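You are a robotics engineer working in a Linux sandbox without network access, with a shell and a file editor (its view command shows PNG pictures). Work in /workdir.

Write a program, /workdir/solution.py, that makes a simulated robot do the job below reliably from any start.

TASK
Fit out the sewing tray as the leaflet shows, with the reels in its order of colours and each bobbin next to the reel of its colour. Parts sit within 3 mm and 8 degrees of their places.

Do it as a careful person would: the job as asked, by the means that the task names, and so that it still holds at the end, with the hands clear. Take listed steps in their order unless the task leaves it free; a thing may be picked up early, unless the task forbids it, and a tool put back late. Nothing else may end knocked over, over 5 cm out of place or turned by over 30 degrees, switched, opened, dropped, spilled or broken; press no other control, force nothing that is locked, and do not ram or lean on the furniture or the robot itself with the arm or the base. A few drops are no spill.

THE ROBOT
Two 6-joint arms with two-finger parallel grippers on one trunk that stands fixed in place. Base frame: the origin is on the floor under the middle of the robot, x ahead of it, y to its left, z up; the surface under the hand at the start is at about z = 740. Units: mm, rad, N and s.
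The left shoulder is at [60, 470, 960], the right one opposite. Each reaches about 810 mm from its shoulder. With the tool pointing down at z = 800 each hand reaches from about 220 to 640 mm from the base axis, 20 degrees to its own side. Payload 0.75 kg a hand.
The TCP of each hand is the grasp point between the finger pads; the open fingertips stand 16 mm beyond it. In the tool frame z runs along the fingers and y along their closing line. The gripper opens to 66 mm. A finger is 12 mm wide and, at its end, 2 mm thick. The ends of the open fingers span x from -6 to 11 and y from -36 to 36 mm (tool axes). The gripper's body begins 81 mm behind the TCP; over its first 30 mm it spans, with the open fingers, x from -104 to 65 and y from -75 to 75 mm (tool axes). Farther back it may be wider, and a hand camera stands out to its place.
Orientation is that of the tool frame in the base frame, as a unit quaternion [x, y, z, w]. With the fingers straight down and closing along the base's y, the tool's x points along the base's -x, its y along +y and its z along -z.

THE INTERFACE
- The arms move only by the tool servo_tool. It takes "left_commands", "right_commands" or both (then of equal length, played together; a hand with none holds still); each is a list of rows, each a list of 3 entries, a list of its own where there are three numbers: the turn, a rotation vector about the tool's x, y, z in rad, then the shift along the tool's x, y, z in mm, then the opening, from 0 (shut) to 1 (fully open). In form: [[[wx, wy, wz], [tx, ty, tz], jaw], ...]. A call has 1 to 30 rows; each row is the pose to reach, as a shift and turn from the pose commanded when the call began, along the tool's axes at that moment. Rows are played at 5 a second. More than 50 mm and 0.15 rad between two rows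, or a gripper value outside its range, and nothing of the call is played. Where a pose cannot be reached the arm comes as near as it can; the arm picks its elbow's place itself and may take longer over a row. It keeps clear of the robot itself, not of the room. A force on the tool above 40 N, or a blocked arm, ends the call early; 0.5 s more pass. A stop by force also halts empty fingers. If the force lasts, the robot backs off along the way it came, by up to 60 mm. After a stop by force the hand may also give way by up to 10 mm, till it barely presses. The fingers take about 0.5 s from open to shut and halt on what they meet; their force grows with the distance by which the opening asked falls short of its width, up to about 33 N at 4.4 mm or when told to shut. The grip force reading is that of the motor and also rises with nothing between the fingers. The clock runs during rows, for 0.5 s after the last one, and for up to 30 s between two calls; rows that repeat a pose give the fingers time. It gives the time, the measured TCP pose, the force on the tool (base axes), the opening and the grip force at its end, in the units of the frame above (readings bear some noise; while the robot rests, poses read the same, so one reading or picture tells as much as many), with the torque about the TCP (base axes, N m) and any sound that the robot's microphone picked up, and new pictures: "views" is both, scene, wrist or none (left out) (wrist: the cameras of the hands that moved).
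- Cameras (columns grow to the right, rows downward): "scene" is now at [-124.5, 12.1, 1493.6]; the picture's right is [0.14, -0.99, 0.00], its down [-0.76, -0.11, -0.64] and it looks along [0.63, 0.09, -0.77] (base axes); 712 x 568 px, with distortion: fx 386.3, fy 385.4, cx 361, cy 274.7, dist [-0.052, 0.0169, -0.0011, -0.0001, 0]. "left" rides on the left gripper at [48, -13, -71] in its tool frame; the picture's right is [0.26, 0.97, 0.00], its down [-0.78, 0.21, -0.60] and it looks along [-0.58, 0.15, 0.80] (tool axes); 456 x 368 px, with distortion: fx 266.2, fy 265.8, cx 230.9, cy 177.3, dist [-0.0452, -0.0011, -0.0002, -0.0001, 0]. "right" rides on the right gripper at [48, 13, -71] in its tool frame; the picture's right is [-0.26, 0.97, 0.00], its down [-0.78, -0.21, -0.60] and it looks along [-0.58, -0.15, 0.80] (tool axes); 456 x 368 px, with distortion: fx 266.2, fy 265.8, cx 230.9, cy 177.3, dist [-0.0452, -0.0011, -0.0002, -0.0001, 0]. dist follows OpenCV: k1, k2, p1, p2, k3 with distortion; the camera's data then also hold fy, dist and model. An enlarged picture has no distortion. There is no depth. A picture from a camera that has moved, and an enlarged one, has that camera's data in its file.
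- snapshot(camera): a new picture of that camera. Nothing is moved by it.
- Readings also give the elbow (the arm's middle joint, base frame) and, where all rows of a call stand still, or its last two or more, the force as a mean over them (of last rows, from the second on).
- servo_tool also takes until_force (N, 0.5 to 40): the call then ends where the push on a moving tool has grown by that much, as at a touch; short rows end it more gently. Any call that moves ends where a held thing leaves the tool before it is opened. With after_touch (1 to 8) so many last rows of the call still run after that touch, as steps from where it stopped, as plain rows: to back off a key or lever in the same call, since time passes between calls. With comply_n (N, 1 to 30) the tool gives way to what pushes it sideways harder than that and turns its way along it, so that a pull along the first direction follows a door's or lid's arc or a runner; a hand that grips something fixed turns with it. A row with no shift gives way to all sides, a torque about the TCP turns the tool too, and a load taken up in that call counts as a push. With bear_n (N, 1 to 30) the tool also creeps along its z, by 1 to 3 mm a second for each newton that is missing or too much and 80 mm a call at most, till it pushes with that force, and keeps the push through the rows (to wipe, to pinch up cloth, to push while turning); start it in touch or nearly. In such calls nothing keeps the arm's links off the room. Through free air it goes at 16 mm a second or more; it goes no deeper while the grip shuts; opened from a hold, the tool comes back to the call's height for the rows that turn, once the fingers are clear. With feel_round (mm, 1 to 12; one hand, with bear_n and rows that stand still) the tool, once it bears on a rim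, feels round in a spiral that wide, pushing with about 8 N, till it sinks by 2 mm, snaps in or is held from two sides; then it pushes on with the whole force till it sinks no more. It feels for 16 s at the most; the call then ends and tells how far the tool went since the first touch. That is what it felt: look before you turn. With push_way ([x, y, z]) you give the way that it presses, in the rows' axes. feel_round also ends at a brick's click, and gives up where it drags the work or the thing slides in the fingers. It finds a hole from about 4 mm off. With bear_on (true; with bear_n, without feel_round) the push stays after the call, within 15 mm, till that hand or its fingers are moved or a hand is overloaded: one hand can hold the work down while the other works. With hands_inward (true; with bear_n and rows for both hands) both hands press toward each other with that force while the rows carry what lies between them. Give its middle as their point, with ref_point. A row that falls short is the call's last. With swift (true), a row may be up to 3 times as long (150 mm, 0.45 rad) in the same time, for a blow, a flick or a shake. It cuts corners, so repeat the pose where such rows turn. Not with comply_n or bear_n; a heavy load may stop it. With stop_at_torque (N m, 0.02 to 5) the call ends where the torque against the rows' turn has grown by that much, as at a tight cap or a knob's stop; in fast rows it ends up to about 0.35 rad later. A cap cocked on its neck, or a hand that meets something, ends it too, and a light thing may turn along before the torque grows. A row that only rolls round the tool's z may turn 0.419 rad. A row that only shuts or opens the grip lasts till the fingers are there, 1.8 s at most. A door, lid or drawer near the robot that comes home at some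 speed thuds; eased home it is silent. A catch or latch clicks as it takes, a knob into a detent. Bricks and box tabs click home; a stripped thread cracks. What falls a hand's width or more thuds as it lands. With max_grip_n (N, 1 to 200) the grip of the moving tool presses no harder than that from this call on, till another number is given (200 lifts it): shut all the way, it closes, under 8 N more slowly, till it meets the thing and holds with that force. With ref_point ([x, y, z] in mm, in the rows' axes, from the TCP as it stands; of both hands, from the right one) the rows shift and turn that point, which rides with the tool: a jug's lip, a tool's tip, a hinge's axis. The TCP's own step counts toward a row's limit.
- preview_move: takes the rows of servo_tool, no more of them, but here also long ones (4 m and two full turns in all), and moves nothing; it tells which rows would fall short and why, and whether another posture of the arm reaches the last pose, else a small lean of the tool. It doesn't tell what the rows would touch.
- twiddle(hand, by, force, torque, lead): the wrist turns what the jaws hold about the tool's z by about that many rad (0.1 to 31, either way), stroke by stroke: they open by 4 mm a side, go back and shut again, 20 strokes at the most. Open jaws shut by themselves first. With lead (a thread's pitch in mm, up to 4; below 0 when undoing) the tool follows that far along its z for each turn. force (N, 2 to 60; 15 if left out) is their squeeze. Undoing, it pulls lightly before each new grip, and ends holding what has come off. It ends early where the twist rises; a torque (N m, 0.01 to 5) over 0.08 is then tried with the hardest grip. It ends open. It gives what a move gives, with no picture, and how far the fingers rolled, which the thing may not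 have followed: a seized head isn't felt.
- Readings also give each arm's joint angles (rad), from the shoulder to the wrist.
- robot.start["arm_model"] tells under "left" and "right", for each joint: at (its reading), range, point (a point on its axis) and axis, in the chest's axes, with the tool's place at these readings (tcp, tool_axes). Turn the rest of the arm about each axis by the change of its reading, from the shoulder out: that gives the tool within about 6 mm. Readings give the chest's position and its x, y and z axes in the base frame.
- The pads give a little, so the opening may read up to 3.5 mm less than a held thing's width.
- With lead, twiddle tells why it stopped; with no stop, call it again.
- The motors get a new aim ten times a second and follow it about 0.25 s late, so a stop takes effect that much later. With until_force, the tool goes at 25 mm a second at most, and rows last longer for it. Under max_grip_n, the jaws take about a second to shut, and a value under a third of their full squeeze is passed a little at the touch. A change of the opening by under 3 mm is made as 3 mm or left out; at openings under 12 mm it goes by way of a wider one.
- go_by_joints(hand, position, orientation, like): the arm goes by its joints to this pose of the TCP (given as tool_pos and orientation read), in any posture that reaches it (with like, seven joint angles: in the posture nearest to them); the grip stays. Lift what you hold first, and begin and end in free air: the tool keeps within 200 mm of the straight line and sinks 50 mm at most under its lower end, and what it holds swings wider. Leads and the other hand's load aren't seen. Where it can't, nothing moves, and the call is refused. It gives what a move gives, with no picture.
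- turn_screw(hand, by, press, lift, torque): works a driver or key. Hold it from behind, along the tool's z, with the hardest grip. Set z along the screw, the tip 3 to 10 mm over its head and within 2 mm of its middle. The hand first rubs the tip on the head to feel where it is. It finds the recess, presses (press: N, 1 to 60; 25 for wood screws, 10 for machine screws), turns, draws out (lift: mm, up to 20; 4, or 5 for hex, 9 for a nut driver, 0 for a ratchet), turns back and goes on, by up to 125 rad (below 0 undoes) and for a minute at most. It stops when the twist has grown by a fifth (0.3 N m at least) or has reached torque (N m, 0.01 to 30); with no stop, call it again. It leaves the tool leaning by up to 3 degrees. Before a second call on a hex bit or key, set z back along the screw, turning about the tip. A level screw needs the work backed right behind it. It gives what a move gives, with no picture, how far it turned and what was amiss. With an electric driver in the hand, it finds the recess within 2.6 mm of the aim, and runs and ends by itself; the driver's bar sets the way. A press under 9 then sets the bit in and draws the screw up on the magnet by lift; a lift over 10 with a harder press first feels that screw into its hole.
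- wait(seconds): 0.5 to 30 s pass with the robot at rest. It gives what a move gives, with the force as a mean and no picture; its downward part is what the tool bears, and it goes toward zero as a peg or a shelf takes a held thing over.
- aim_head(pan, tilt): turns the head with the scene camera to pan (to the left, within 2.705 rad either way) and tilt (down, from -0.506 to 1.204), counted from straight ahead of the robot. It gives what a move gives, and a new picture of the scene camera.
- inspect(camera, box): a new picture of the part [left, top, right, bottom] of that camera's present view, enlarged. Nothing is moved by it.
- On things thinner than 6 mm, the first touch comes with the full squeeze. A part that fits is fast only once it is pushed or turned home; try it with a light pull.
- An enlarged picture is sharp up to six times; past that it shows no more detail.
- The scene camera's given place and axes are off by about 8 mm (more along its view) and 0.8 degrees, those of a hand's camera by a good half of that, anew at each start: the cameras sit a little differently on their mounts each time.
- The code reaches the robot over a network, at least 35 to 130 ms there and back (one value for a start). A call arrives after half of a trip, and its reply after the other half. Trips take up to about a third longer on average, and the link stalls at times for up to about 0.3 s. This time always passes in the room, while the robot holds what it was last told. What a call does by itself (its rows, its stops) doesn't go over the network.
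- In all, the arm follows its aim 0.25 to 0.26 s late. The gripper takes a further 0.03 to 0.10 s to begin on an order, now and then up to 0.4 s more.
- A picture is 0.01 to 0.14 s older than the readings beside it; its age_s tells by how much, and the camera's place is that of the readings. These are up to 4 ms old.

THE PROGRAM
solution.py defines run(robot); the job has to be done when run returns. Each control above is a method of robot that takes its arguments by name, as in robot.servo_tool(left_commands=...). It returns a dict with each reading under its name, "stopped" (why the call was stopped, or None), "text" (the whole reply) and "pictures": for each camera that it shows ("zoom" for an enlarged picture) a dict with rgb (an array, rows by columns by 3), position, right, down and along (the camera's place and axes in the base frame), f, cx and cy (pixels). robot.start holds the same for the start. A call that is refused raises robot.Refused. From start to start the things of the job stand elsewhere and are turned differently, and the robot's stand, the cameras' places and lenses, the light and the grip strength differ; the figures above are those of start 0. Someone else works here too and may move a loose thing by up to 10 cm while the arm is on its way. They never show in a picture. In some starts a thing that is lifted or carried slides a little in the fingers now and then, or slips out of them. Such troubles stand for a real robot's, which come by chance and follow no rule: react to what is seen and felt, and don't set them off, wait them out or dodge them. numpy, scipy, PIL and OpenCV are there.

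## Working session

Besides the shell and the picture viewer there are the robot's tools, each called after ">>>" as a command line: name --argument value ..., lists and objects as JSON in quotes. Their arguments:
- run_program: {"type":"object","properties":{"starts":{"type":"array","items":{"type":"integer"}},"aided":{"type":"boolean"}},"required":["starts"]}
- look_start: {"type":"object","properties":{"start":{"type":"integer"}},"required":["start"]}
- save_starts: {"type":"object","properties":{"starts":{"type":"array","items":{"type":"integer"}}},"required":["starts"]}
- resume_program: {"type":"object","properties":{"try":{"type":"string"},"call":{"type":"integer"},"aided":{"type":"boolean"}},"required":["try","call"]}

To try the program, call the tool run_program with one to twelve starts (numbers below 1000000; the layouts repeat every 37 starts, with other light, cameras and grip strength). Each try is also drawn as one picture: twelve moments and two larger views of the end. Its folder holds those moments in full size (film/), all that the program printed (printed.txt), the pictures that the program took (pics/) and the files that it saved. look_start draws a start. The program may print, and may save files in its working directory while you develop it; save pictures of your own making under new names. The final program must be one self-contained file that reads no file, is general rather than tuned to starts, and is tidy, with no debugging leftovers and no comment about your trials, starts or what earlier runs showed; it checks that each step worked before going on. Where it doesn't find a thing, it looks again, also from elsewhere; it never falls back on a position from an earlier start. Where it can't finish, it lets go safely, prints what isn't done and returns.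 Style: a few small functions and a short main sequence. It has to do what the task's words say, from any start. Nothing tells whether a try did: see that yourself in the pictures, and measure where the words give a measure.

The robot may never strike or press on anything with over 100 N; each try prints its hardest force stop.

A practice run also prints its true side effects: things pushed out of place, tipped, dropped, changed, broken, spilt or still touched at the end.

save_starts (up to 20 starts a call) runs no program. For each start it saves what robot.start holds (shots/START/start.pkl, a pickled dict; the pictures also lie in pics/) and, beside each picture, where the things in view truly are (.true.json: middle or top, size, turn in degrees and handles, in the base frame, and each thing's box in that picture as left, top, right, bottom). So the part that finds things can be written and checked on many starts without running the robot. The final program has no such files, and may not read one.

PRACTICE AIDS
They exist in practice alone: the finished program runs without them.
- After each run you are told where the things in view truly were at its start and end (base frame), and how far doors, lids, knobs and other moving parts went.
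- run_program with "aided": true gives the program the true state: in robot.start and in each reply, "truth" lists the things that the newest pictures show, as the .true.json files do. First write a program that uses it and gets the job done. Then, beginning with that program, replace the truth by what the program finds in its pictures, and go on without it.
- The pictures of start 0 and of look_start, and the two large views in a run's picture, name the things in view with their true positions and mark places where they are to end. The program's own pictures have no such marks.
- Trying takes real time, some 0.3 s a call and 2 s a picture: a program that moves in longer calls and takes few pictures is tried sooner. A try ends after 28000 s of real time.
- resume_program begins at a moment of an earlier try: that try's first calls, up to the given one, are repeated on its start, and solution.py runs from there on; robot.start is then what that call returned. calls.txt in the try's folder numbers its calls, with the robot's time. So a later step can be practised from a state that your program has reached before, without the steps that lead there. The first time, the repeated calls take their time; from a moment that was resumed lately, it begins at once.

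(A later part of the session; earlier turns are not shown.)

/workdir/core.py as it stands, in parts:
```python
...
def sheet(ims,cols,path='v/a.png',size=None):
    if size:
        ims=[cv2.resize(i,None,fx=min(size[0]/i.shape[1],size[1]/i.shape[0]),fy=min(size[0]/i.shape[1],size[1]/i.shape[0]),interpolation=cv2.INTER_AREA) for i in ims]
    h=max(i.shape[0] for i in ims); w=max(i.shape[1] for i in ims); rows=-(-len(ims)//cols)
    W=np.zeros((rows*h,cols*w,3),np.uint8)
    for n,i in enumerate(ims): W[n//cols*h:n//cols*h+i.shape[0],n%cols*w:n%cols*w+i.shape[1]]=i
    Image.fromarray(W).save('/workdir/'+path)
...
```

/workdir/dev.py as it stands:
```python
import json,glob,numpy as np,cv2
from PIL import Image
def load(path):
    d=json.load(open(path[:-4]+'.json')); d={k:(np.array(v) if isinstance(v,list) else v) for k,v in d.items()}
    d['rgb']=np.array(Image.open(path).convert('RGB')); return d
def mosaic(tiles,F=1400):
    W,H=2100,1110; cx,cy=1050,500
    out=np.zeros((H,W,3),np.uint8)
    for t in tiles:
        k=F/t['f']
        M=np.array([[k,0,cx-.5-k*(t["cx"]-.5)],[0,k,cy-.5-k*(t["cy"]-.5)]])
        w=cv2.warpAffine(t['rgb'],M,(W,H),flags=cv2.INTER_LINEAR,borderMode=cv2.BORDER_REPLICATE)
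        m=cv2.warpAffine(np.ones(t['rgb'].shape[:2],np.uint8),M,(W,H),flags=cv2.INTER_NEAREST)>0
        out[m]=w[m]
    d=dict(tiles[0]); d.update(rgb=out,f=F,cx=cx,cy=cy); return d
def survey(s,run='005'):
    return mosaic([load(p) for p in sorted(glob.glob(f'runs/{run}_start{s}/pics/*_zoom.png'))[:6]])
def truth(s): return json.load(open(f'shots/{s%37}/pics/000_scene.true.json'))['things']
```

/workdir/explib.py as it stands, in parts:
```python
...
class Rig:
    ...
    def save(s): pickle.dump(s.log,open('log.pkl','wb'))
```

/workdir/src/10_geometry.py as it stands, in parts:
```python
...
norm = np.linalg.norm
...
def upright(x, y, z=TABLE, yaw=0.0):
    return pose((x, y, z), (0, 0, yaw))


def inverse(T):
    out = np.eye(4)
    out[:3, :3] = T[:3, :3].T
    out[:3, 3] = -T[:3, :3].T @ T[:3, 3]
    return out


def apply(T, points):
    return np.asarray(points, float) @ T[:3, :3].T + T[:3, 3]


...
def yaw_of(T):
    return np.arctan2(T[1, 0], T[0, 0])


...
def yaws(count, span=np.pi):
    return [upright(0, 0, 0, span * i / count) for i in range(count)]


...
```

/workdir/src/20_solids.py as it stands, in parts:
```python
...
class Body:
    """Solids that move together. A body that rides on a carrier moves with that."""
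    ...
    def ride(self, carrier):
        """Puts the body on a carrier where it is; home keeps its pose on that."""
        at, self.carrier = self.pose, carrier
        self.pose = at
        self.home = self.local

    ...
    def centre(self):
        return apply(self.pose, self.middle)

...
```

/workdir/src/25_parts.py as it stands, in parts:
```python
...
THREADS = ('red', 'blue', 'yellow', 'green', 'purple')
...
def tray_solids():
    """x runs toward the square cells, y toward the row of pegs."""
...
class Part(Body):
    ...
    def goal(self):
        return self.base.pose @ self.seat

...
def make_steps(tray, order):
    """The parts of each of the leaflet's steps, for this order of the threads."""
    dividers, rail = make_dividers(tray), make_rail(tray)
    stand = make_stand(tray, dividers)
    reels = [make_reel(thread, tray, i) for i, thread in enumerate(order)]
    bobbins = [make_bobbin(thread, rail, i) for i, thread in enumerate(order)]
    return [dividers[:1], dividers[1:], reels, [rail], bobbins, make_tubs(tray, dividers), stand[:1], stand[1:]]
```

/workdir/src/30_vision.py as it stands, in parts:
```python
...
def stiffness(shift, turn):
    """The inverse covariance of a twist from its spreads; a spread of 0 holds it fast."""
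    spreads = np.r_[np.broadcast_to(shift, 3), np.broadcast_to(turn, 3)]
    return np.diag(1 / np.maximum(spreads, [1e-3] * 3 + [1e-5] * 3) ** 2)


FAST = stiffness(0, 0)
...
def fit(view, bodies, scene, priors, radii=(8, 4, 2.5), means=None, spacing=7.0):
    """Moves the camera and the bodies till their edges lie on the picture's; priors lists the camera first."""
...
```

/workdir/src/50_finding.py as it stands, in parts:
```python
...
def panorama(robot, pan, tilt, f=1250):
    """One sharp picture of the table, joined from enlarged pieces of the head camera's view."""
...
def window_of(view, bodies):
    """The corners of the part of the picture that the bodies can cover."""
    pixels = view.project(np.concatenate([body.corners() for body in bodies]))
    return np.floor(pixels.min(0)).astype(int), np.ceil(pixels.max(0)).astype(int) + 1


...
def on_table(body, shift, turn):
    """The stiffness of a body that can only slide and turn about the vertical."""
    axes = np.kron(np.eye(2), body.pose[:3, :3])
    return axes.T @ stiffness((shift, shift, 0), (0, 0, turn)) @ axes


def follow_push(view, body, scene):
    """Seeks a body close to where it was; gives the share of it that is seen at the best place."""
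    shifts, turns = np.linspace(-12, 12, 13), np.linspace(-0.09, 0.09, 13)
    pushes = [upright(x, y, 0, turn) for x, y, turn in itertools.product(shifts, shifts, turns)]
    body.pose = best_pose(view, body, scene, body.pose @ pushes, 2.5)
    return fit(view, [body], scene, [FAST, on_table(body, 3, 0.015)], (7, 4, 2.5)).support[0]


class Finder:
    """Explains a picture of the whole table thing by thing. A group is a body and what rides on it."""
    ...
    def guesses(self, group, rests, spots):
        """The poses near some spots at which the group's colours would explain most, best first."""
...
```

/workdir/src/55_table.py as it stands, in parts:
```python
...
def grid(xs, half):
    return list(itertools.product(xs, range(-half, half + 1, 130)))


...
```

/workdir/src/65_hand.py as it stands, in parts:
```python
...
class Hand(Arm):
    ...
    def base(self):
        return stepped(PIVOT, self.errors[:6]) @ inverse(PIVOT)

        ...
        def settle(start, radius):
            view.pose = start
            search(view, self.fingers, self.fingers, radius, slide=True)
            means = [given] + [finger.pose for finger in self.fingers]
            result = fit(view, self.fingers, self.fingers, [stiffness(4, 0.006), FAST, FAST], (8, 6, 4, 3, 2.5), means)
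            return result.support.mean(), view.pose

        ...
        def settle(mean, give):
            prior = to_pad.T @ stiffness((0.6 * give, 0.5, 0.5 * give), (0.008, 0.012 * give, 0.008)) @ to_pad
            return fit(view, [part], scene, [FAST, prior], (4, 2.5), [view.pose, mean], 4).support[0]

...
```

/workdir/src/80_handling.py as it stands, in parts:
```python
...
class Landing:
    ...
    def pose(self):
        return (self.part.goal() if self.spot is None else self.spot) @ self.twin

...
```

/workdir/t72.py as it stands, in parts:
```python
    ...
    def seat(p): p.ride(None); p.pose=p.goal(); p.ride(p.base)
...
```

>>> run_program --starts '[961372,107209,683847,828847,479425,168053,44941,174963,524182,699031,858883,851933]'

```text
start 961372: the program ran to its end; ended at 1168 s after 636 calls; force stops 0; side effects: none; picture: runs/035_start961372/film.png
truly, at the start (base frame, mm): sewing tray middle [485.0, -60.0, 761.0], turned -94.0 degrees; long divider middle [365.0, 69.0, 757.0], turned -97.0 degrees; short divider middle [285.0, 79.0, 757.0], turned -97.0 degrees; short divider middle [325.0, 74.0, 757.0], turned -97.0 degrees; bobbin rail middle [451.0, 510.0, 761.0], turned 21.0 degrees; cotton reel middle [474.0, 290.0, 761.0], turned -95.0 degrees; wound bobbin middle [505.0, 152.0, 746.0], turned 59.0 degrees; cotton reel middle [621.0, 173.0, 761.0], turned -4.0 degrees; wound bobbin middle [427.0, 347.0, 746.0], turned 100.0 degrees; cotton reel middle [547.0, 345.0, 761.0], turned -10.0 degrees; wound bobbin middle [308.0, 272.0, 746.0], turned 133.0 degrees; cotton reel middle [568.0, 192.0, 761.0], turned -177.0 degrees; wound bobbin middle [433.0, 148.0, 746.0], turned -153.0 degrees; cotton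 reel middle [664.0, 232.0, 761.0], turned 172.0 degrees; wound bobbin middle [305.0, 345.0, 746.0], turned 124.0 degrees; pincushion middle [630.0, -87.0, 765.0], turned -100.0 degrees
truly, at the end (base frame, mm): sewing tray middle [488.0, -60.0, 761.0], turned -94.0 degrees; long divider middle [487.0, -59.0, 760.0], turned -94.0 degrees; short divider middle [482.0, -147.0, 760.0], turned 176.0 degrees; short divider middle [486.0, -87.0, 760.0], turned 176.0 degrees; bobbin rail middle [461.0, 2.0, 769.0], turned 86.0 degrees; cotton reel middle [525.0, 65.0, 769.0], turned -83.0 degrees; wound bobbin middle [466.0, 70.0, 786.0], turned 100.0 degrees; cotton reel middle [523.0, 32.0, 769.0], turned -105.0 degrees; wound bobbin middle [463.0, 36.0, 786.0], turned -25.0 degrees; cotton reel middle [522.0, -2.0, 769.0], turned -134.0 degrees; wound bobbin middle [461.0, 3.0, 786.0], turned -66.0 degrees; cotton reel middle [520.0, -36.0, 769.0], turned 89.0 degrees; wound bobbin middle [459.0, -32.0, 786.0], turned 158.0 degrees; cotton reel middle [518.0, -70.0, 769.0], turned 137.0 degrees; wound bobbin middle [457.0, -65.0, 786.0], turned -135.0 degrees; pincushion middle [515.0, -118.0, 773.0], turned -5.0 degrees
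Done

start 107209: the program ran to its end; ended at 1440 s after 698 calls; force stops 0; side effects: none; picture: runs/035_start107209/film.png
truly, at the start (base frame, mm): sewing tray middle [491.0, 23.0, 761.0], turned -89.0 degrees; long divider middle [388.0, 43.0, 757.0], turned -90.0 degrees; short divider middle [308.0, 42.0, 757.0], turned -90.0 degrees; short divider middle [348.0, 42.0, 757.0], turned -90.0 degrees; bobbin rail middle [320.0, 357.0, 761.0], turned -106.0 degrees; cotton reel middle [638.0, 391.0, 761.0], turned -61.0 degrees; wound bobbin middle [540.0, 277.0, 746.0], turned -170.0 degrees; cotton reel middle [617.0, 78.0, 761.0], turned 176.0 degrees; wound bobbin middle [489.0, 352.0, 746.0], turned -109.0 degrees; cotton reel middle [704.0, 408.0, 761.0], turned -159.0 degrees; wound bobbin middle [323.0, 225.0, 746.0], turned -20.0 degrees; cotton reel middle [599.0, 187.0, 761.0], turned -56.0 degrees; wound bobbin middle [487.0, 225.0, 746.0], turned 53.0 degrees; cotton reel middle [697.0, 258.0, 761.0], turned 113.0 degrees; wound bobbin middle [425.0, 327.0, 746.0], turned 82.0 degrees; pincushion middle [583.0, -294.0, 765.0], turned 123.0 degrees
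truly, at the end (base frame, mm): sewing tray middle [492.0, 24.0, 761.0], turned -89.0 degrees; long divider middle [492.0, 24.0, 760.0], turned -89.0 degrees; short divider middle [493.0, -63.0, 760.0], turned -179.0 degrees; short divider middle [492.0, -4.0, 760.0], turned -179.0 degrees; bobbin rail middle [461.0, 83.0, 769.0], turned 91.0 degrees; cotton reel middle [520.0, 152.0, 769.0], turned -165.0 degrees; wound bobbin middle [460.0, 151.0, 786.0], turned 103.0 degrees; cotton reel middle [520.0, 118.0, 769.0], turned 103.0 degrees; wound bobbin middle [460.0, 118.0, 786.0], turned 102.0 degrees; cotton reel middle [521.0, 84.0, 769.0], turned 99.0 degrees; wound bobbin middle [461.0, 84.0, 786.0], turned -167.0 degrees; cotton reel middle [522.0, 50.0, 769.0], turned -145.0 degrees; wound bobbin middle [461.0, 50.0, 786.0], turned -50.0 degrees; cotton reel middle [521.0, 16.0, 769.0], turned 56.0 degrees; wound bobbin middle [462.0, 16.0, 786.0], turned -66.0 degrees; pincushion middle [522.0, -34.0, 773.0], turned 106.0 degrees
Done

start 683847: the program ran to its end; ended at 1207 s after 634 calls; force stops 0; side effects: none; picture: runs/035_start683847/film.png
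truly, at the start (base frame, mm): sewing tray middle [563.0, 37.0, 761.0], turned -90.0 degrees; long divider middle [430.0, 50.0, 757.0], turned -90.0 degrees; short divider middle [350.0, 50.0, 757.0], turned -90.0 degrees; short divider middle [390.0, 50.0, 757.0], turned -90.0 degrees; bobbin rail middle [371.0, 300.0, 761.0], turned -87.0 degrees; cotton reel middle [538.0, 421.0, 761.0], turned 55.0 degrees; wound bobbin middle [546.0, 355.0, 746.0], turned 6.0 degrees; cotton reel middle [672.0, 245.0, 761.0], turned 25.0 degrees; wound bobbin middle [568.0, 473.0, 746.0], turned -176.0 degrees; cotton reel middle [685.0, 457.0, 761.0], turned 76.0 degrees; wound bobbin middle [481.0, 345.0, 746.0], turned 104.0 degrees; cotton reel middle [611.0, 271.0, 761.0], turned -45.0 degrees; wound bobbin middle [558.0, 270.0, 746.0], turned 76.0 degrees; cotton reel middle [619.0, 352.0, 761.0], turned 23.0 degrees; wound bobbin middle [506.0, 276.0, 746.0], turned -124.0 degrees; pincushion middle [684.0, 90.0, 765.0], turned -10.0 degrees
truly, at the end (base frame, mm): sewing tray middle [566.0, 35.0, 761.0], turned -90.0 degrees; long divider middle [565.0, 35.0, 760.0], turned -90.0 degrees; short divider middle [565.0, -52.0, 760.0], turned -180.0 degrees; short divider middle [566.0, 7.0, 760.0], turned 0.0 degrees; bobbin rail middle [535.0, 95.0, 769.0], turned 90.0 degrees; cotton reel middle [596.0, 164.0, 769.0], turned -80.0 degrees; wound bobbin middle [535.0, 163.0, 786.0], turned 65.0 degrees; cotton reel middle [595.0, 129.0, 769.0], turned -60.0 degrees; wound bobbin middle [535.0, 129.0, 786.0], turned 125.0 degrees; cotton reel middle [595.0, 95.0, 769.0], turned 2.0 degrees; wound bobbin middle [536.0, 95.0, 786.0], turned -1.0 degrees; cotton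 reel middle [595.0, 62.0, 769.0], turned -59.0 degrees; wound bobbin middle [535.0, 62.0, 786.0], turned 1.0 degrees; cotton reel middle [595.0, 28.0, 769.0], turned -67.0 degrees; wound bobbin middle [536.0, 28.0, 786.0], turned 132.0 degrees; pincushion middle [595.0, -22.0, 773.0], turned -105.0 degrees
Done

start 828847: the program ran to its end; ended at 1279 s after 663 calls; force stops 0; side effects: none; picture: runs/035_start828847/film.png
truly, at the start (base frame, mm): sewing tray middle [527.0, -26.0, 761.0], turned -93.0 degrees; long divider middle [373.0, 81.0, 757.0], turned -88.0 degrees; short divider middle [293.0, 78.0, 757.0], turned -88.0 degrees; short divider middle [333.0, 79.0, 757.0], turned -88.0 degrees; bobbin rail middle [332.0, 417.0, 761.0], turned -78.0 degrees; cotton reel middle [496.0, 346.0, 761.0], turned 146.0 degrees; wound bobbin middle [443.0, 171.0, 746.0], turned -29.0 degrees; cotton reel middle [605.0, 201.0, 761.0], turned -68.0 degrees; wound bobbin middle [597.0, 385.0, 746.0], turned -16.0 degrees; cotton reel middle [597.0, 436.0, 761.0], turned -150.0 degrees; wound bobbin middle [446.0, 219.0, 746.0], turned 18.0 degrees; cotton reel middle [567.0, 289.0, 761.0], turned -61.0 degrees; wound bobbin middle [504.0, 196.0, 746.0], turned 13.0 degrees; cotton reel middle [671.0, 327.0, 761.0], turned -75.0 degrees; wound bobbin middle [298.0, 226.0, 746.0], turned -26.0 degrees; pincushion middle [389.0, -280.0, 765.0], turned -22.0 degrees
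truly, at the end (base frame, mm): sewing tray middle [528.0, -26.0, 761.0], turned -93.0 degrees; long divider middle [528.0, -26.0, 760.0], turned -93.0 degrees; short divider middle [523.0, -113.0, 760.0], turned 177.0 degrees; short divider middle [527.0, -53.0, 760.0], turned 177.0 degrees; bobbin rail middle [501.0, 36.0, 769.0], turned 87.0 degrees; cotton reel middle [565.0, 100.0, 769.0], turned 159.0 degrees; wound bobbin middle [505.0, 103.0, 786.0], turned 56.0 degrees; cotton reel middle [563.0, 66.0, 769.0], turned -147.0 degrees; wound bobbin middle [503.0, 70.0, 786.0], turned -94.0 degrees; cotton reel middle [561.0, 32.0, 769.0], turned 88.0 degrees; wound bobbin middle [500.0, 36.0, 786.0], turned -77.0 degrees; cotton reel middle [559.0, -2.0, 769.0], turned -170.0 degrees; wound bobbin middle [499.0, 2.0, 786.0], turned -66.0 degrees; cotton reel middle [557.0, -36.0, 769.0], turned 147.0 degrees; wound bobbin middle [497.0, -32.0, 786.0], turned 61.0 degrees; pincushion middle [554.0, -85.0, 773.0], turned -123.0 degrees
Done

start 479425: the program ran to its end; ended at 1565 s after 826 calls; force stops 0; side effects: none; picture: runs/035_start479425/film.png
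truly, at the start (base frame, mm): sewing tray middle [575.0, -149.0, 761.0], turned -109.0 degrees; long divider middle [405.0, -79.0, 757.0], turned -89.0 degrees; short divider middle [325.0, -80.0, 757.0], turned -89.0 degrees; short divider middle [365.0, -79.0, 757.0], turned -89.0 degrees; bobbin rail middle [333.0, 88.0, 761.0], turned 65.0 degrees; cotton reel middle [416.0, 166.0, 761.0], turned -137.0 degrees; wound bobbin middle [419.0, 117.0, 746.0], turned 33.0 degrees; cotton reel middle [588.0, 82.0, 761.0], turned -74.0 degrees; wound bobbin middle [614.0, 369.0, 746.0], turned -157.0 degrees; cotton reel middle [612.0, 276.0, 761.0], turned -117.0 degrees; wound bobbin middle [593.0, 184.0, 746.0], turned 111.0 degrees; cotton reel middle [531.0, 123.0, 761.0], turned 94.0 degrees; wound bobbin middle [502.0, 47.0, 746.0], turned 105.0 degrees; cotton reel middle [641.0, 146.0, 761.0], turned 97.0 degrees; wound bobbin middle [467.0, 224.0, 746.0], turned 133.0 degrees; pincushion middle [662.0, -441.0, 765.0], turned 82.0 degrees
truly, at the end (base frame, mm): sewing tray middle [572.0, -147.0, 761.0], turned -109.0 degrees; long divider middle [572.0, -147.0, 760.0], turned -109.0 degrees; short divider middle [544.0, -230.0, 760.0], turned -19.0 degrees; short divider middle [563.0, -173.0, 760.0], turned 161.0 degrees; bobbin rail middle [562.0, -80.0, 769.0], turned 72.0 degrees; cotton reel middle [641.0, -35.0, 769.0], turned -155.0 degrees; wound bobbin middle [583.0, -16.0, 786.0], turned 42.0 degrees; cotton reel middle [630.0, -68.0, 769.0], turned -137.0 degrees; wound bobbin middle [573.0, -47.0, 786.0], turned 141.0 degrees; cotton reel middle [619.0, -99.0, 769.0], turned -61.0 degrees; wound bobbin middle [562.0, -80.0, 786.0], turned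 62.0 degrees; cotton reel middle [609.0, -131.0, 769.0], turned 89.0 degrees; wound bobbin middle [552.0, -112.0, 786.0], turned 116.0 degrees; cotton reel middle [597.0, -165.0, 769.0], turned 79.0 degrees; wound bobbin middle [540.0, -145.0, 786.0], turned 39.0 degrees; pincushion middle [581.0, -211.0, 773.0], turned 102.0 degrees
Done

start 168053: the program ran to its end; ended at 1777 s after 905 calls; force stops 0; side effects: none; picture: runs/035_start168053/film.png
truly, at the start (base frame, mm): sewing tray middle [539.0, -138.0, 761.0], turned 72.0 degrees; long divider middle [389.0, -67.0, 757.0], turned -87.0 degrees; short divider middle [309.0, -71.0, 757.0], turned -87.0 degrees; short divider middle [349.0, -69.0, 757.0], turned -87.0 degrees; bobbin rail middle [307.0, 94.0, 761.0], turned 92.0 degrees; cotton reel middle [363.0, 266.0, 761.0], turned 8.0 degrees; wound bobbin middle [474.0, 60.0, 746.0], turned 90.0 degrees; cotton reel middle [534.0, 138.0, 761.0], turned 178.0 degrees; wound bobbin middle [331.0, 221.0, 746.0], turned -23.0 degrees; cotton reel middle [515.0, 267.0, 761.0], turned -33.0 degrees; wound bobbin middle [409.0, 135.0, 746.0], turned 36.0 degrees; cotton reel middle [604.0, 155.0, 761.0], turned -35.0 degrees; wound bobbin middle [552.0, 78.0, 746.0], turned -133.0 degrees; cotton reel middle [577.0, 259.0, 761.0], turned -106.0 degrees; wound bobbin middle [420.0, 318.0, 746.0], turned 158.0 degrees; pincushion middle [605.0, -500.0, 765.0], turned -72.0 degrees
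truly, at the end (base frame, mm): sewing tray middle [516.0, -140.0, 761.0], turned 72.0 degrees; long divider middle [516.0, -140.0, 760.0], turned 72.0 degrees; short divider middle [543.0, -57.0, 760.0], turned -18.0 degrees; short divider middle [525.0, -113.0, 760.0], turned 162.0 degrees; bobbin rail middle [526.0, -206.0, 769.0], turned 72.0 degrees; cotton reel middle [448.0, -252.0, 769.0], turned -9.0 degrees; wound bobbin middle [504.0, -270.0, 786.0], turned 146.0 degrees; cotton reel middle [458.0, -219.0, 769.0], turned -170.0 degrees; wound bobbin middle [515.0, -238.0, 786.0], turned 80.0 degrees; cotton reel middle [469.0, -188.0, 769.0], turned -51.0 degrees; wound bobbin middle [525.0, -206.0, 786.0], turned 49.0 degrees; cotton reel middle [480.0, -154.0, 769.0], turned -8.0 degrees; wound bobbin middle [536.0, -174.0, 786.0], turned 90.0 degrees; cotton reel middle [491.0, -123.0, 769.0], turned -109.0 degrees; wound bobbin middle [546.0, -142.0, 786.0], turned -70.0 degrees; pincushion middle [506.0, -77.0, 773.0], turned -48.0 degrees
yellow reel: it is not where it should be
Done

start 44941: the program ran to its end; ended at 1434 s after 742 calls; force stops 0; side effects: none; picture: runs/035_start44941/film.png
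truly, at the start (base frame, mm): sewing tray middle [570.0, -115.0, 761.0], turned -84.0 degrees; long divider middle [438.0, -119.0, 757.0], turned -80.0 degrees; short divider middle [360.0, -134.0, 757.0], turned -80.0 degrees; short divider middle [399.0, -126.0, 757.0], turned -80.0 degrees; bobbin rail middle [347.0, 121.0, 761.0], turned -124.0 degrees; cotton reel middle [667.0, 168.0, 761.0], turned 69.0 degrees; wound bobbin middle [481.0, 130.0, 746.0], turned 125.0 degrees; cotton reel middle [620.0, 113.0, 761.0], turned 33.0 degrees; wound bobbin middle [473.0, 284.0, 746.0], turned 34.0 degrees; cotton reel middle [575.0, 412.0, 761.0], turned 27.0 degrees; wound bobbin middle [431.0, 111.0, 746.0], turned 73.0 degrees; cotton reel middle [573.0, 185.0, 761.0], turned 101.0 degrees; wound bobbin middle [567.0, 139.0, 746.0], turned -146.0 degrees; cotton reel middle [557.0, 266.0, 761.0], turned -57.0 degrees; wound bobbin middle [448.0, 240.0, 746.0], turned 69.0 degrees; pincushion middle [537.0, -582.0, 765.0], turned 63.0 degrees
truly, at the end (base frame, mm): sewing tray middle [543.0, -116.0, 761.0], turned -85.0 degrees; long divider middle [543.0, -116.0, 760.0], turned -85.0 degrees; short divider middle [550.0, -202.0, 760.0], turned 5.0 degrees; short divider middle [545.0, -143.0, 760.0], turned -175.0 degrees; bobbin rail middle [507.0, -58.0, 769.0], turned -85.0 degrees; cotton reel middle [562.0, 15.0, 769.0], turned 44.0 degrees; wound bobbin middle [501.0, 10.0, 786.0], turned -171.0 degrees; cotton reel middle [564.0, -19.0, 769.0], turned -22.0 degrees; wound bobbin middle [504.0, -24.0, 786.0], turned 70.0 degrees; cotton reel middle [568.0, -53.0, 769.0], turned 18.0 degrees; wound bobbin middle [507.0, -58.0, 786.0], turned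 138.0 degrees; cotton reel middle [571.0, -87.0, 769.0], turned -14.0 degrees; wound bobbin middle [510.0, -91.0, 786.0], turned -140.0 degrees; cotton reel middle [574.0, -121.0, 769.0], turned -172.0 degrees; wound bobbin middle [513.0, -126.0, 786.0], turned -16.0 degrees; pincushion middle [578.0, -170.0, 773.0], turned 80.0 degrees
rail: it is not where it should be
yellow bobbin: a pose is out of reach
Done

start 174963: the program ran to its end; ended at 1805 s after 849 calls; force stops 0; side effects: none; picture: runs/035_start174963/film.png
truly, at the start (base frame, mm): sewing tray middle [509.0, -22.0, 761.0], turned 103.0 degrees; long divider middle [376.0, -13.0, 757.0], turned -92.0 degrees; short divider middle [296.0, -11.0, 757.0], turned -92.0 degrees; short divider middle [336.0, -12.0, 757.0], turned -92.0 degrees; bobbin rail middle [372.0, 330.0, 761.0], turned 166.0 degrees; cotton reel middle [501.0, 368.0, 761.0], turned -81.0 degrees; wound bobbin middle [304.0, 94.0, 746.0], turned 119.0 degrees; cotton reel middle [623.0, 184.0, 761.0], turned -160.0 degrees; wound bobbin middle [435.0, 428.0, 746.0], turned 57.0 degrees; cotton reel middle [682.0, 319.0, 761.0], turned -13.0 degrees; wound bobbin middle [371.0, 204.0, 746.0], turned -152.0 degrees; cotton reel middle [533.0, 188.0, 761.0], turned 61.0 degrees; wound bobbin middle [318.0, 151.0, 746.0], turned 73.0 degrees; cotton reel middle [568.0, 251.0, 761.0], turned 162.0 degrees; wound bobbin middle [281.0, 195.0, 746.0], turned 17.0 degrees; pincushion middle [496.0, -540.0, 765.0], turned 142.0 degrees
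truly, at the end (base frame, mm): sewing tray middle [509.0, -21.0, 761.0], turned 103.0 degrees; long divider middle [509.0, -22.0, 760.0], turned 103.0 degrees; short divider middle [489.0, 63.0, 760.0], turned 13.0 degrees; short divider middle [503.0, 6.0, 760.0], turned -167.0 degrees; bobbin rail middle [552.0, -72.0, 769.0], turned -77.0 degrees; cotton reel middle [510.0, -153.0, 769.0], turned 167.0 degrees; wound bobbin middle [568.0, -138.0, 786.0], turned 89.0 degrees; cotton reel middle [502.0, -119.0, 769.0], turned -41.0 degrees; wound bobbin middle [560.0, -105.0, 786.0], turned 58.0 degrees; cotton reel middle [495.0, -87.0, 769.0], turned -28.0 degrees; wound bobbin middle [552.0, -72.0, 786.0], turned -93.0 degrees; cotton reel middle [487.0, -54.0, 769.0], turned -15.0 degrees; wound bobbin middle [544.0, -39.0, 786.0], turned 58.0 degrees; cotton reel middle [479.0, -21.0, 769.0], turned 145.0 degrees; wound bobbin middle [536.0, -6.0, 786.0], turned 136.0 degrees; pincushion middle [468.0, 27.0, 773.0], turned 134.0 degrees
Done

start 524182: the program ran to its end; ended at 1944 s after 980 calls; force stops 0; side effects: none; picture: runs/035_start524182/film.png
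truly, at the start (base frame, mm): sewing tray middle [600.0, -62.0, 761.0], turned -86.0 degrees; long divider middle [444.0, 15.0, 757.0], turned -80.0 degrees; short divider middle [365.0, 1.0, 757.0], turned -80.0 degrees; short divider middle [405.0, 8.0, 757.0], turned -80.0 degrees; bobbin rail middle [347.0, 175.0, 761.0], turned -115.0 degrees; cotton reel middle [554.0, 294.0, 761.0], turned 84.0 degrees; wound bobbin middle [446.0, 214.0, 746.0], turned 39.0 degrees; cotton reel middle [622.0, 146.0, 761.0], turned -146.0 degrees; wound bobbin middle [436.0, 384.0, 746.0], turned -153.0 degrees; cotton reel middle [730.0, 255.0, 761.0], turned -151.0 degrees; wound bobbin middle [579.0, 203.0, 746.0], turned -75.0 degrees; cotton reel middle [657.0, 215.0, 761.0], turned 77.0 degrees; wound bobbin middle [551.0, 140.0, 746.0], turned 112.0 degrees; cotton reel middle [601.0, 284.0, 761.0], turned -93.0 degrees; wound bobbin middle [349.0, 297.0, 746.0], turned 136.0 degrees; pincushion middle [500.0, -303.0, 765.0], turned -56.0 degrees
truly, at the end (base frame, mm): sewing tray middle [610.0, -72.0, 761.0], turned -89.0 degrees; long divider middle [610.0, -72.0, 760.0], turned -89.0 degrees; short divider middle [611.0, -159.0, 760.0], turned -179.0 degrees; short divider middle [610.0, -100.0, 760.0], turned -179.0 degrees; bobbin rail middle [578.0, -13.0, 769.0], turned -89.0 degrees; cotton reel middle [637.0, 56.0, 769.0], turned -6.0 degrees; wound bobbin middle [576.0, 54.0, 786.0], turned -36.0 degrees; cotton reel middle [638.0, 22.0, 769.0], turned -130.0 degrees; wound bobbin middle [577.0, 21.0, 786.0], turned 72.0 degrees; cotton reel middle [638.0, -12.0, 769.0], turned -150.0 degrees; wound bobbin middle [578.0, -13.0, 786.0], turned -161.0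 degrees; cotton reel middle [639.0, -45.0, 769.0], turned 149.0 degrees; wound bobbin middle [579.0, -47.0, 786.0], turned 133.0 degrees; cotton reel middle [640.0, -79.0, 769.0], turned 145.0 degrees; wound bobbin middle [579.0, -81.0, 786.0], turned -91.0 degrees; pincushion middle [640.0, -129.0, 773.0], turned 47.0 degrees
long divider: the tray is not where it should be
Done

start 699031: the program ran to its end; ended at 1470 s after 742 calls; force stops 0; side effects: none; picture: runs/035_start699031/film.png
truly, at the start (base frame, mm): sewing tray middle [509.0, -22.0, 761.0], turned 103.0 degrees; long divider middle [376.0, -13.0, 757.0], turned -92.0 degrees; short divider middle [296.0, -11.0, 757.0], turned -92.0 degrees; short divider middle [336.0, -12.0, 757.0], turned -92.0 degrees; bobbin rail middle [372.0, 330.0, 761.0], turned 166.0 degrees; cotton reel middle [501.0, 368.0, 761.0], turned -81.0 degrees; wound bobbin middle [304.0, 94.0, 746.0], turned 119.0 degrees; cotton reel middle [623.0, 184.0, 761.0], turned -160.0 degrees; wound bobbin middle [435.0, 428.0, 746.0], turned 57.0 degrees; cotton reel middle [682.0, 319.0, 761.0], turned -13.0 degrees; wound bobbin middle [371.0, 204.0, 746.0], turned -152.0 degrees; cotton reel middle [533.0, 188.0, 761.0], turned 61.0 degrees; wound bobbin middle [318.0, 151.0, 746.0], turned 73.0 degrees; cotton reel middle [568.0, 251.0, 761.0], turned 162.0 degrees; wound bobbin middle [281.0, 195.0, 746.0], turned 17.0 degrees; pincushion middle [496.0, -540.0, 765.0], turned 142.0 degrees
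truly, at the end (base frame, mm): sewing tray middle [511.0, -24.0, 761.0], turned 104.0 degrees; long divider middle [511.0, -24.0, 760.0], turned 104.0 degrees; short divider middle [490.0, 61.0, 760.0], turned 14.0 degrees; short divider middle [504.0, 3.0, 760.0], turned -166.0 degrees; bobbin rail middle [554.0, -74.0, 769.0], turned -76.0 degrees; cotton reel middle [514.0, -155.0, 769.0], turned 174.0 degrees; wound bobbin middle [570.0, -140.0, 786.0], turned 88.0 degrees; cotton reel middle [505.0, -123.0, 769.0], turned 124.0 degrees; wound bobbin middle [562.0, -107.0, 786.0], turned 146.0 degrees; cotton reel middle [497.0, -89.0, 769.0], turned -29.0 degrees; wound bobbin middle [555.0, -74.0, 786.0], turned -93.0 degrees; cotton reel middle [488.0, -56.0, 769.0], turned -15.0 degrees; wound bobbin middle [546.0, -41.0, 786.0], turned 58.0 degrees; cotton reel middle [481.0, -23.0, 769.0], turned 146.0 degrees; wound bobbin middle [538.0, -8.0, 786.0], turned 135.0 degrees; pincushion middle [468.0, 25.0, 773.0], turned -76.0 degrees
Done

start 858883: the program ran to its end; ended at 1423 s after 737 calls; force stops 0; side effects: none; picture: runs/035_start858883/film.png
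truly, at the start (base frame, mm): sewing tray middle [556.0, -110.0, 761.0], turned -86.0 degrees; long divider middle [382.0, -166.0, 757.0], turned -77.0 degrees; short divider middle [304.0, -184.0, 757.0], turned -77.0 degrees; short divider middle [343.0, -175.0, 757.0], turned -77.0 degrees; bobbin rail middle [322.0, 148.0, 761.0], turned -100.0 degrees; cotton reel middle [397.0, 90.0, 761.0], turned -142.0 degrees; wound bobbin middle [394.0, 162.0, 746.0], turned -89.0 degrees; cotton reel middle [537.0, 85.0, 761.0], turned 19.0 degrees; wound bobbin middle [555.0, 319.0, 746.0], turned -107.0 degrees; cotton reel middle [638.0, 218.0, 761.0], turned -60.0 degrees; wound bobbin middle [474.0, 191.0, 746.0], turned -14.0 degrees; cotton reel middle [525.0, 142.0, 761.0], turned 78.0 degrees; wound bobbin middle [443.0, 113.0, 746.0], turned -170.0 degrees; cotton reel middle [567.0, 225.0, 761.0], turned -123.0 degrees; wound bobbin middle [385.0, 267.0, 746.0], turned 63.0 degrees; pincushion middle [291.0, -518.0, 765.0], turned -129.0 degrees
truly, at the end (base frame, mm): sewing tray middle [556.0, -108.0, 761.0], turned -86.0 degrees; long divider middle [556.0, -108.0, 760.0], turned -86.0 degrees; short divider middle [561.0, -195.0, 760.0], turned 4.0 degrees; short divider middle [557.0, -136.0, 760.0], turned 4.0 degrees; bobbin rail middle [522.0, -50.0, 769.0], turned -86.0 degrees; cotton reel middle [577.0, 21.0, 769.0], turned -93.0 degrees; wound bobbin middle [517.0, 18.0, 786.0], turned -146.0 degrees; cotton reel middle [580.0, -12.0, 769.0], turned 37.0 degrees; wound bobbin middle [519.0, -16.0, 786.0], turned -103.0 degrees; cotton reel middle [582.0, -46.0, 769.0], turned -161.0 degrees; wound bobbin middle [522.0, -50.0, 786.0],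 turned 5.0 degrees; cotton reel middle [584.0, -80.0, 769.0], turned 7.0 degrees; wound bobbin middle [523.0, -84.0, 786.0], turned -134.0 degrees; cotton reel middle [587.0, -114.0, 769.0], turned -179.0 degrees; wound bobbin middle [526.0, -118.0, 786.0], turned -128.0 degrees; pincushion middle [590.0, -163.0, 773.0], turned 109.0 degrees
Done

start 851933: the program ran to its end; ended at 1292 s after 657 calls; force stops 0; side effects: none; picture: runs/035_start851933/film.png
truly, at the start (base frame, mm): sewing tray middle [543.0, -109.0, 761.0], turned -83.0 degrees; long divider middle [406.0, -188.0, 757.0], turned -95.0 degrees; short divider middle [327.0, -181.0, 757.0], turned -95.0 degrees; short divider middle [366.0, -184.0, 757.0], turned -95.0 degrees; bobbin rail middle [322.0, 22.0, 761.0], turned -89.0 degrees; cotton reel middle [563.0, 114.0, 761.0], turned -174.0 degrees; wound bobbin middle [483.0, 82.0, 746.0], turned 91.0 degrees; cotton reel middle [504.0, 212.0, 761.0], turned 88.0 degrees; wound bobbin middle [523.0, 427.0, 746.0], turned -119.0 degrees; cotton reel middle [575.0, 328.0, 761.0], turned -139.0 degrees; wound bobbin middle [352.0, 197.0, 746.0], turned 164.0 degrees; cotton reel middle [654.0, 138.0, 761.0], turned 103.0 degrees; wound bobbin middle [402.0, 79.0, 746.0], turned 34.0 degrees; cotton reel middle [599.0, 181.0, 761.0], turned 58.0 degrees; wound bobbin middle [373.0, 125.0, 746.0], turned -134.0 degrees; pincushion middle [512.0, -405.0, 765.0], turned 86.0 degrees
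truly, at the end (base frame, mm): sewing tray middle [544.0, -109.0, 761.0], turned -83.0 degrees; long divider middle [544.0, -109.0, 760.0], turned -83.0 degrees; short divider middle [554.0, -196.0, 760.0], turned 7.0 degrees; short divider middle [547.0, -136.0, 760.0], turned 7.0 degrees; bobbin rail middle [507.0, -53.0, 769.0], turned -83.0 degrees; cotton reel middle [559.0, 21.0, 769.0], turned 128.0 degrees; wound bobbin middle [499.0, 15.0, 786.0], turned 36.0 degrees; cotton reel middle [563.0, -13.0, 769.0], turned 110.0 degrees; wound bobbin middle [503.0, -19.0, 786.0], turned -112.0 degrees; cotton reel middle [567.0, -47.0, 769.0], turned 125.0 degrees; wound bobbin middle [507.0, -53.0, 786.0], turned 52.0 degrees; cotton reel middle [571.0, -80.0, 769.0], turned 140.0 degrees; wound bobbin middle [511.0, -87.0, 786.0], turned 53.0 degrees; cotton reel middle [575.0, -113.0, 769.0], turned 68.0 degrees; wound bobbin middle [515.0, -121.0, 786.0], turned -128.0 degrees; pincushion middle [580.0, -162.0, 773.0], turned 52.0 degrees
Done
```

```bash
cd /workdir; md5sum solution.py old/final_a.py; ls runs/035_start961372; ls runs/035_start961372/pics | tail -16; tail -9 runs/035_start961372/calls.txt | cut -c1-150; f=$(ls runs/035_start961372/pics/*zoom.json | tail -1); cat $f | head -c 700; echo; cat core.py | head -40
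```

```text
b3cc6ae74dd71f7a6a1e6d6e68a5854d  solution.py
b3cc6ae74dd71f7a6a1e6d6e68a5854d  old/final_a.py
calls.txt
film
film.png
pics
printed.txt
solution.py
682_right.json
682_right.png
685_scene.json
685_scene.png
686_zoom.json
686_zoom.png
687_zoom.json
687_zoom.png
688_zoom.json
688_zoom.png
689_zoom.json
689_zoom.png
690_zoom.json
690_zoom.png
691_zoom.json
691_zoom.png
628 1160.8 s snapshot
629 1165.4 s servo_tool
630 1166.5 s aim_head
631 1166.7 s inspect
632 1167.0 s inspect
633 1167.2 s inspect
634 1167.4 s inspect
635 1167.7 s inspect
636 1167.9 s inspect
{"position": [-119.1, 0.1, 1500.3], "right": [0.0003, -1.0, 0.0], "down": [-0.718, -0.0002, -0.696], "along": [0.696, 0.0002, -0.718], "f": 1179.1, "cx": -320.1, "cy": -20.0, "age_s": 0.028}
import glob as _g
for _f in sorted(_g.glob('/workdir/src/[0-8]*.py')): exec(compile(open(_f).read(),_f,'exec'))
from dev import *
import pickle,time
np.set_printoptions(precision=2,suppress=True,linewidth=200)
def overlay(view,bodies,scene,k=2,crop=None,edges=None):
    im=cv2.resize((view.rgb/view.gain.mean()*1.15).clip(0,255).astype(np.uint8),None,fx=k,fy=k,interpolation=cv2.INTER_CUBIC)
    e=visible_edges(view,bodies,scene,4); w,px,n=e.placed(view,bodies)
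    if len(px):
        off,cl=edge_offsets(view,e,px,n,2.5)
        for p,o,c in zip(px,off,cl):
            cv2.circle(im,tuple(((p*k+(k-1)/2)*16).round().astype(int)),14,(0,255,0) if c>0.5 and abs(o)<1 else (255,0,255),-1,cv2.LINE_AA,4)
    if crop=='auto' and len(px):
        a=(px.min(0)*k-25).clip(0).astype(int); b=(px.max(0)*k+25).astype(int); im=im[a[1]:b[1],a[0]:b[0]]
    return im
def sheet(ims,cols,path='v/a.png',size=None):
    if size:
        ims=[cv2.resize(i,None,fx=min(size[0]/i.shape[1],size[1]/i.shape[0]),fy=min(size[0]/i.shape[1],size[1]/i.shape[0]),interpolation=cv2.INTER_AREA) for i in ims]
    h=max(i.shape[0] for i in ims); w=max(i.shape[1] for i in ims); rows=-(-len(ims)//cols)
    W=np.zeros((rows*h,cols*w,3),np.uint8)
    for n,i in enumerate(ims): W[n//cols*h:n//cols*h+i.shape[0],n%cols*w:n%cols*w+i.shape[1]]=i
    Image.fromarray(W).save('/workdir/'+path)
def shift_camera(view,shift):
    view.pose=stepped(view.pose,np.r_[0,0,0,shift[1]/view.f,-shift[0]/view.f,0])
```

View /workdir/runs/035_start961372/film.png

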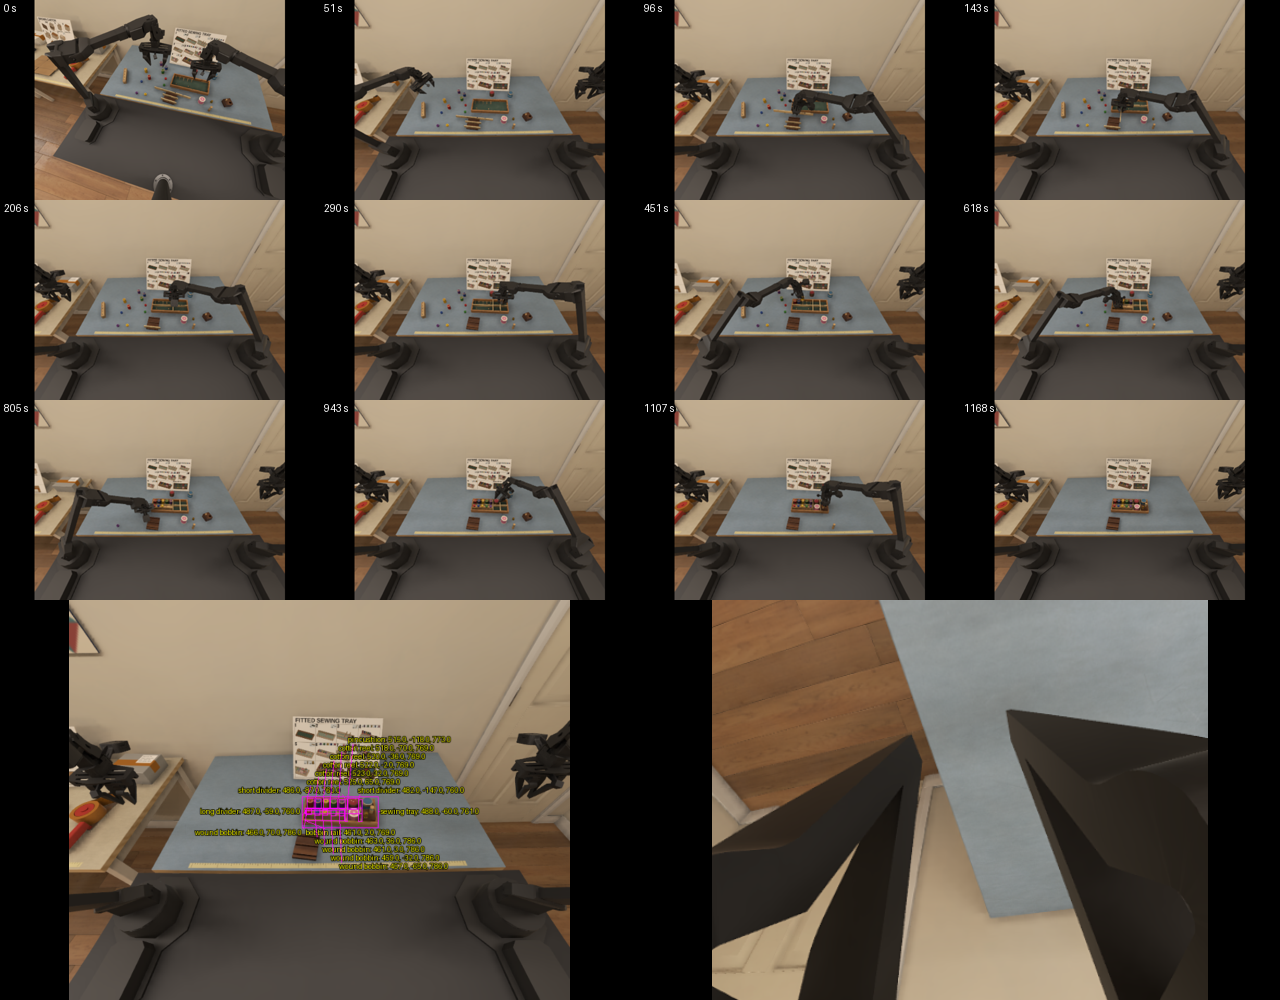

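```bash
cd /workdir && cat > verify.py <<'EOF'
"""verify.py RUN: stitch the last head pictures of each try, measure the parts against their seats, save crops"""
from core import *
import sys,glob,json,os
class Replay:
    def __init__(s,d):
        last=sorted(glob.glob(d+'/pics/*_scene.png'),key=lambda f:int(os.path.basename(f).split('_')[0]))[-1]
        s.n=int(os.path.basename(last).split('_')[0])-1; s.d=d
    def pic(s,kind):
        s.n+=1; f='%s/pics/%03d_%s'%(s.d,s.n,kind); p=json.load(open(f+'.json')); p['rgb']=np.array(Image.open(f+'.png').convert('RGB')); return {'pictures':{kind:p}}
    def aim_head(s,**k): return s.pic('scene')
    def inspect(s,**k): return s.pic('zoom')
ims=[]
for d in sorted(glob.glob('runs/%s_start*'%sys.argv[1])):
    v=panorama(Replay(d),0,0.8); given=v.pose
    tray=Body('tray',tray_solids()); parts=sum(make_steps(tray,THREADS),[]); tray.pose=upright(0,0)
    for p in parts: p.pose=p.goal(); p.ride(p.base)
    group=[tray]+parts; F=Finder(v); best=(0,None)
    for g in F.guesses(group,yaws(36,2*np.pi),grid([400,530,660],260))[:4]: best=max(best,F.settle(group,g),key=lambda f:f[0])
    tray.pose=best[1]
    fit(v,[tray],group,[stiffness((6,6,12),0.012),on_table(tray,20,0.05)],(8,6,4,3))
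    for p in parts: at=p.pose; p.ride(None)
    tight=[p for p in parts if p.play<1 and p.base is tray]
    fit(v,[tray]+tight,group,[stiffness(6,0.012),on_table(tray,5,0.02)]+[on_table(p,0.6,0.005) for p in tight],(3,2.5))
    for p in parts: p.pose=p.goal()
    out=[]; worst=0
    for p in parts:
        want=tray.pose@(p.seat if p.base is tray else p.base.seat@p.seat); p.pose=p.goal()
        if p.play>1: s=follow_push(v,p,group)
        s=fit(v,[p],group,[FAST,on_table(p,3,0.05)],(4,2.5)).support[0]
        e=apply(inverse(tray.pose),p.centre())-apply(inverse(tray.pose)@want,p.middle)
        if p in parts[-6:]: out.append('%s %.1f(%.1f)'%(p.name[:4],norm(e[:2]),s)+(' %.0fdeg'%np.degrees(yaw_of(inverse(want)@p.pose)) if p.name=='block' else ''))
        else: worst=max(worst,norm(e[:2]))
    print(d[14:].rjust(6),'tray',tray.pose[:2,3].round(),'others<=%.1f |'%worst,'  '.join(out))
    lo,hi=window_of(v,group); c=(lo+hi)//2; im=(v.rgb/v.gain.mean()*1.15).clip(0,255).astype(np.uint8)[c[1]-130:c[1]+130,c[0]-240:c[0]+240].copy()
    cv2.putText(im,d[14:],(4,18),0,0.6,(255,255,0),2); ims.append(im)
    Image.fromarray((v.rgb/v.gain.mean()*1.0).clip(0,255).astype(np.uint8)).save('v/end_%s.png'%d[14:])
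sheet(ims,3,'v/ends.png')
EOF
export OMP_NUM_THREADS=1; python3 verify.py 035
```

```text
107209 tray [491.  29.] others<=1.1 | pinc 0.6(0.9)  cani 0.6(0.8)  ribb 0.3(0.9)  bloc 1.0(0.8) 1deg  thim 2.8(0.6)  need 3.0(1.0)
168053 tray [ 504. -136.] others<=2.2 | pinc 1.4(0.9)  cani 0.8(0.8)  ribb 0.9(0.9)  bloc 1.1(0.9) -1deg  thim 1.6(0.8)  need 5.8(0.9)
174963 tray [505. -20.] others<=2.0 | pinc 5.6(0.3)  cani 0.6(0.8)  ribb 1.3(0.9)  bloc 1.0(1.0) 0deg  thim 1.6(0.8)  need 5.7(1.0)
 44941 tray [ 555. -109.] others<=1.8 | pinc 1.2(0.9)  cani 0.6(0.9)  ribb 0.2(0.9)  bloc 0.4(0.9) 0deg  thim 1.2(0.6)  need 5.0(0.9)
479425 tray [ 567. -144.] others<=1.7 | pinc 4.6(0.3)  cani 1.4(0.9)  ribb 0.6(0.9)  bloc 1.0(0.6) 1deg  thim 0.6(0.7)  need 1.1(0.2)
524182 tray [605. -82.] others<=1.9 | pinc 0.4(0.9)  cani 0.4(0.8)  ribb 0.9(0.9)  bloc 0.4(0.7) 0deg  thim 0.7(0.6)  need 5.0(0.9)
683847 tray [568.  36.] others<=1.7 | pinc 0.6(0.9)  cani 1.0(0.8)  ribb 0.8(0.9)  bloc 1.1(0.5) 1deg  thim 0.1(0.7)  need 5.5(0.9)
699031 tray [522. -18.] others<=2.2 | pinc 1.8(0.8)  cani 1.5(0.7)  ribb 0.8(0.9)  bloc 0.3(0.9) 0deg  thim 0.5(0.8)  need 4.5(1.0)
828847 tray [532. -35.] others<=2.0 | pinc 4.9(0.3)  cani 1.4(0.9)  ribb 1.0(0.9)  bloc 0.8(0.7) 0deg  thim 1.7(0.7)  need 5.6(1.0)
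851933 tray [ 547. -115.] others<=1.7 | pinc 0.7(0.9)  cani 1.2(0.9)  ribb 0.4(0.9)  bloc 1.1(0.8) -0deg  thim 2.1(0.6)  need 6.3(0.9)
858883 tray [ 557. -108.] others<=1.7 | pinc 1.5(0.9)  cani 1.0(0.9)  ribb 0.2(0.9)  bloc 1.5(0.9) -0deg  thim 2.5(0.6)  need 4.0(0.9)
961372 tray [484. -58.] others<=2.1 | pinc 2.8(0.2)  cani 0.8(0.9)  ribb 0.9(0.9)  bloc 1.4(0.6) -1deg  thim 1.2(0.7)  need 5.1(1.0)
```

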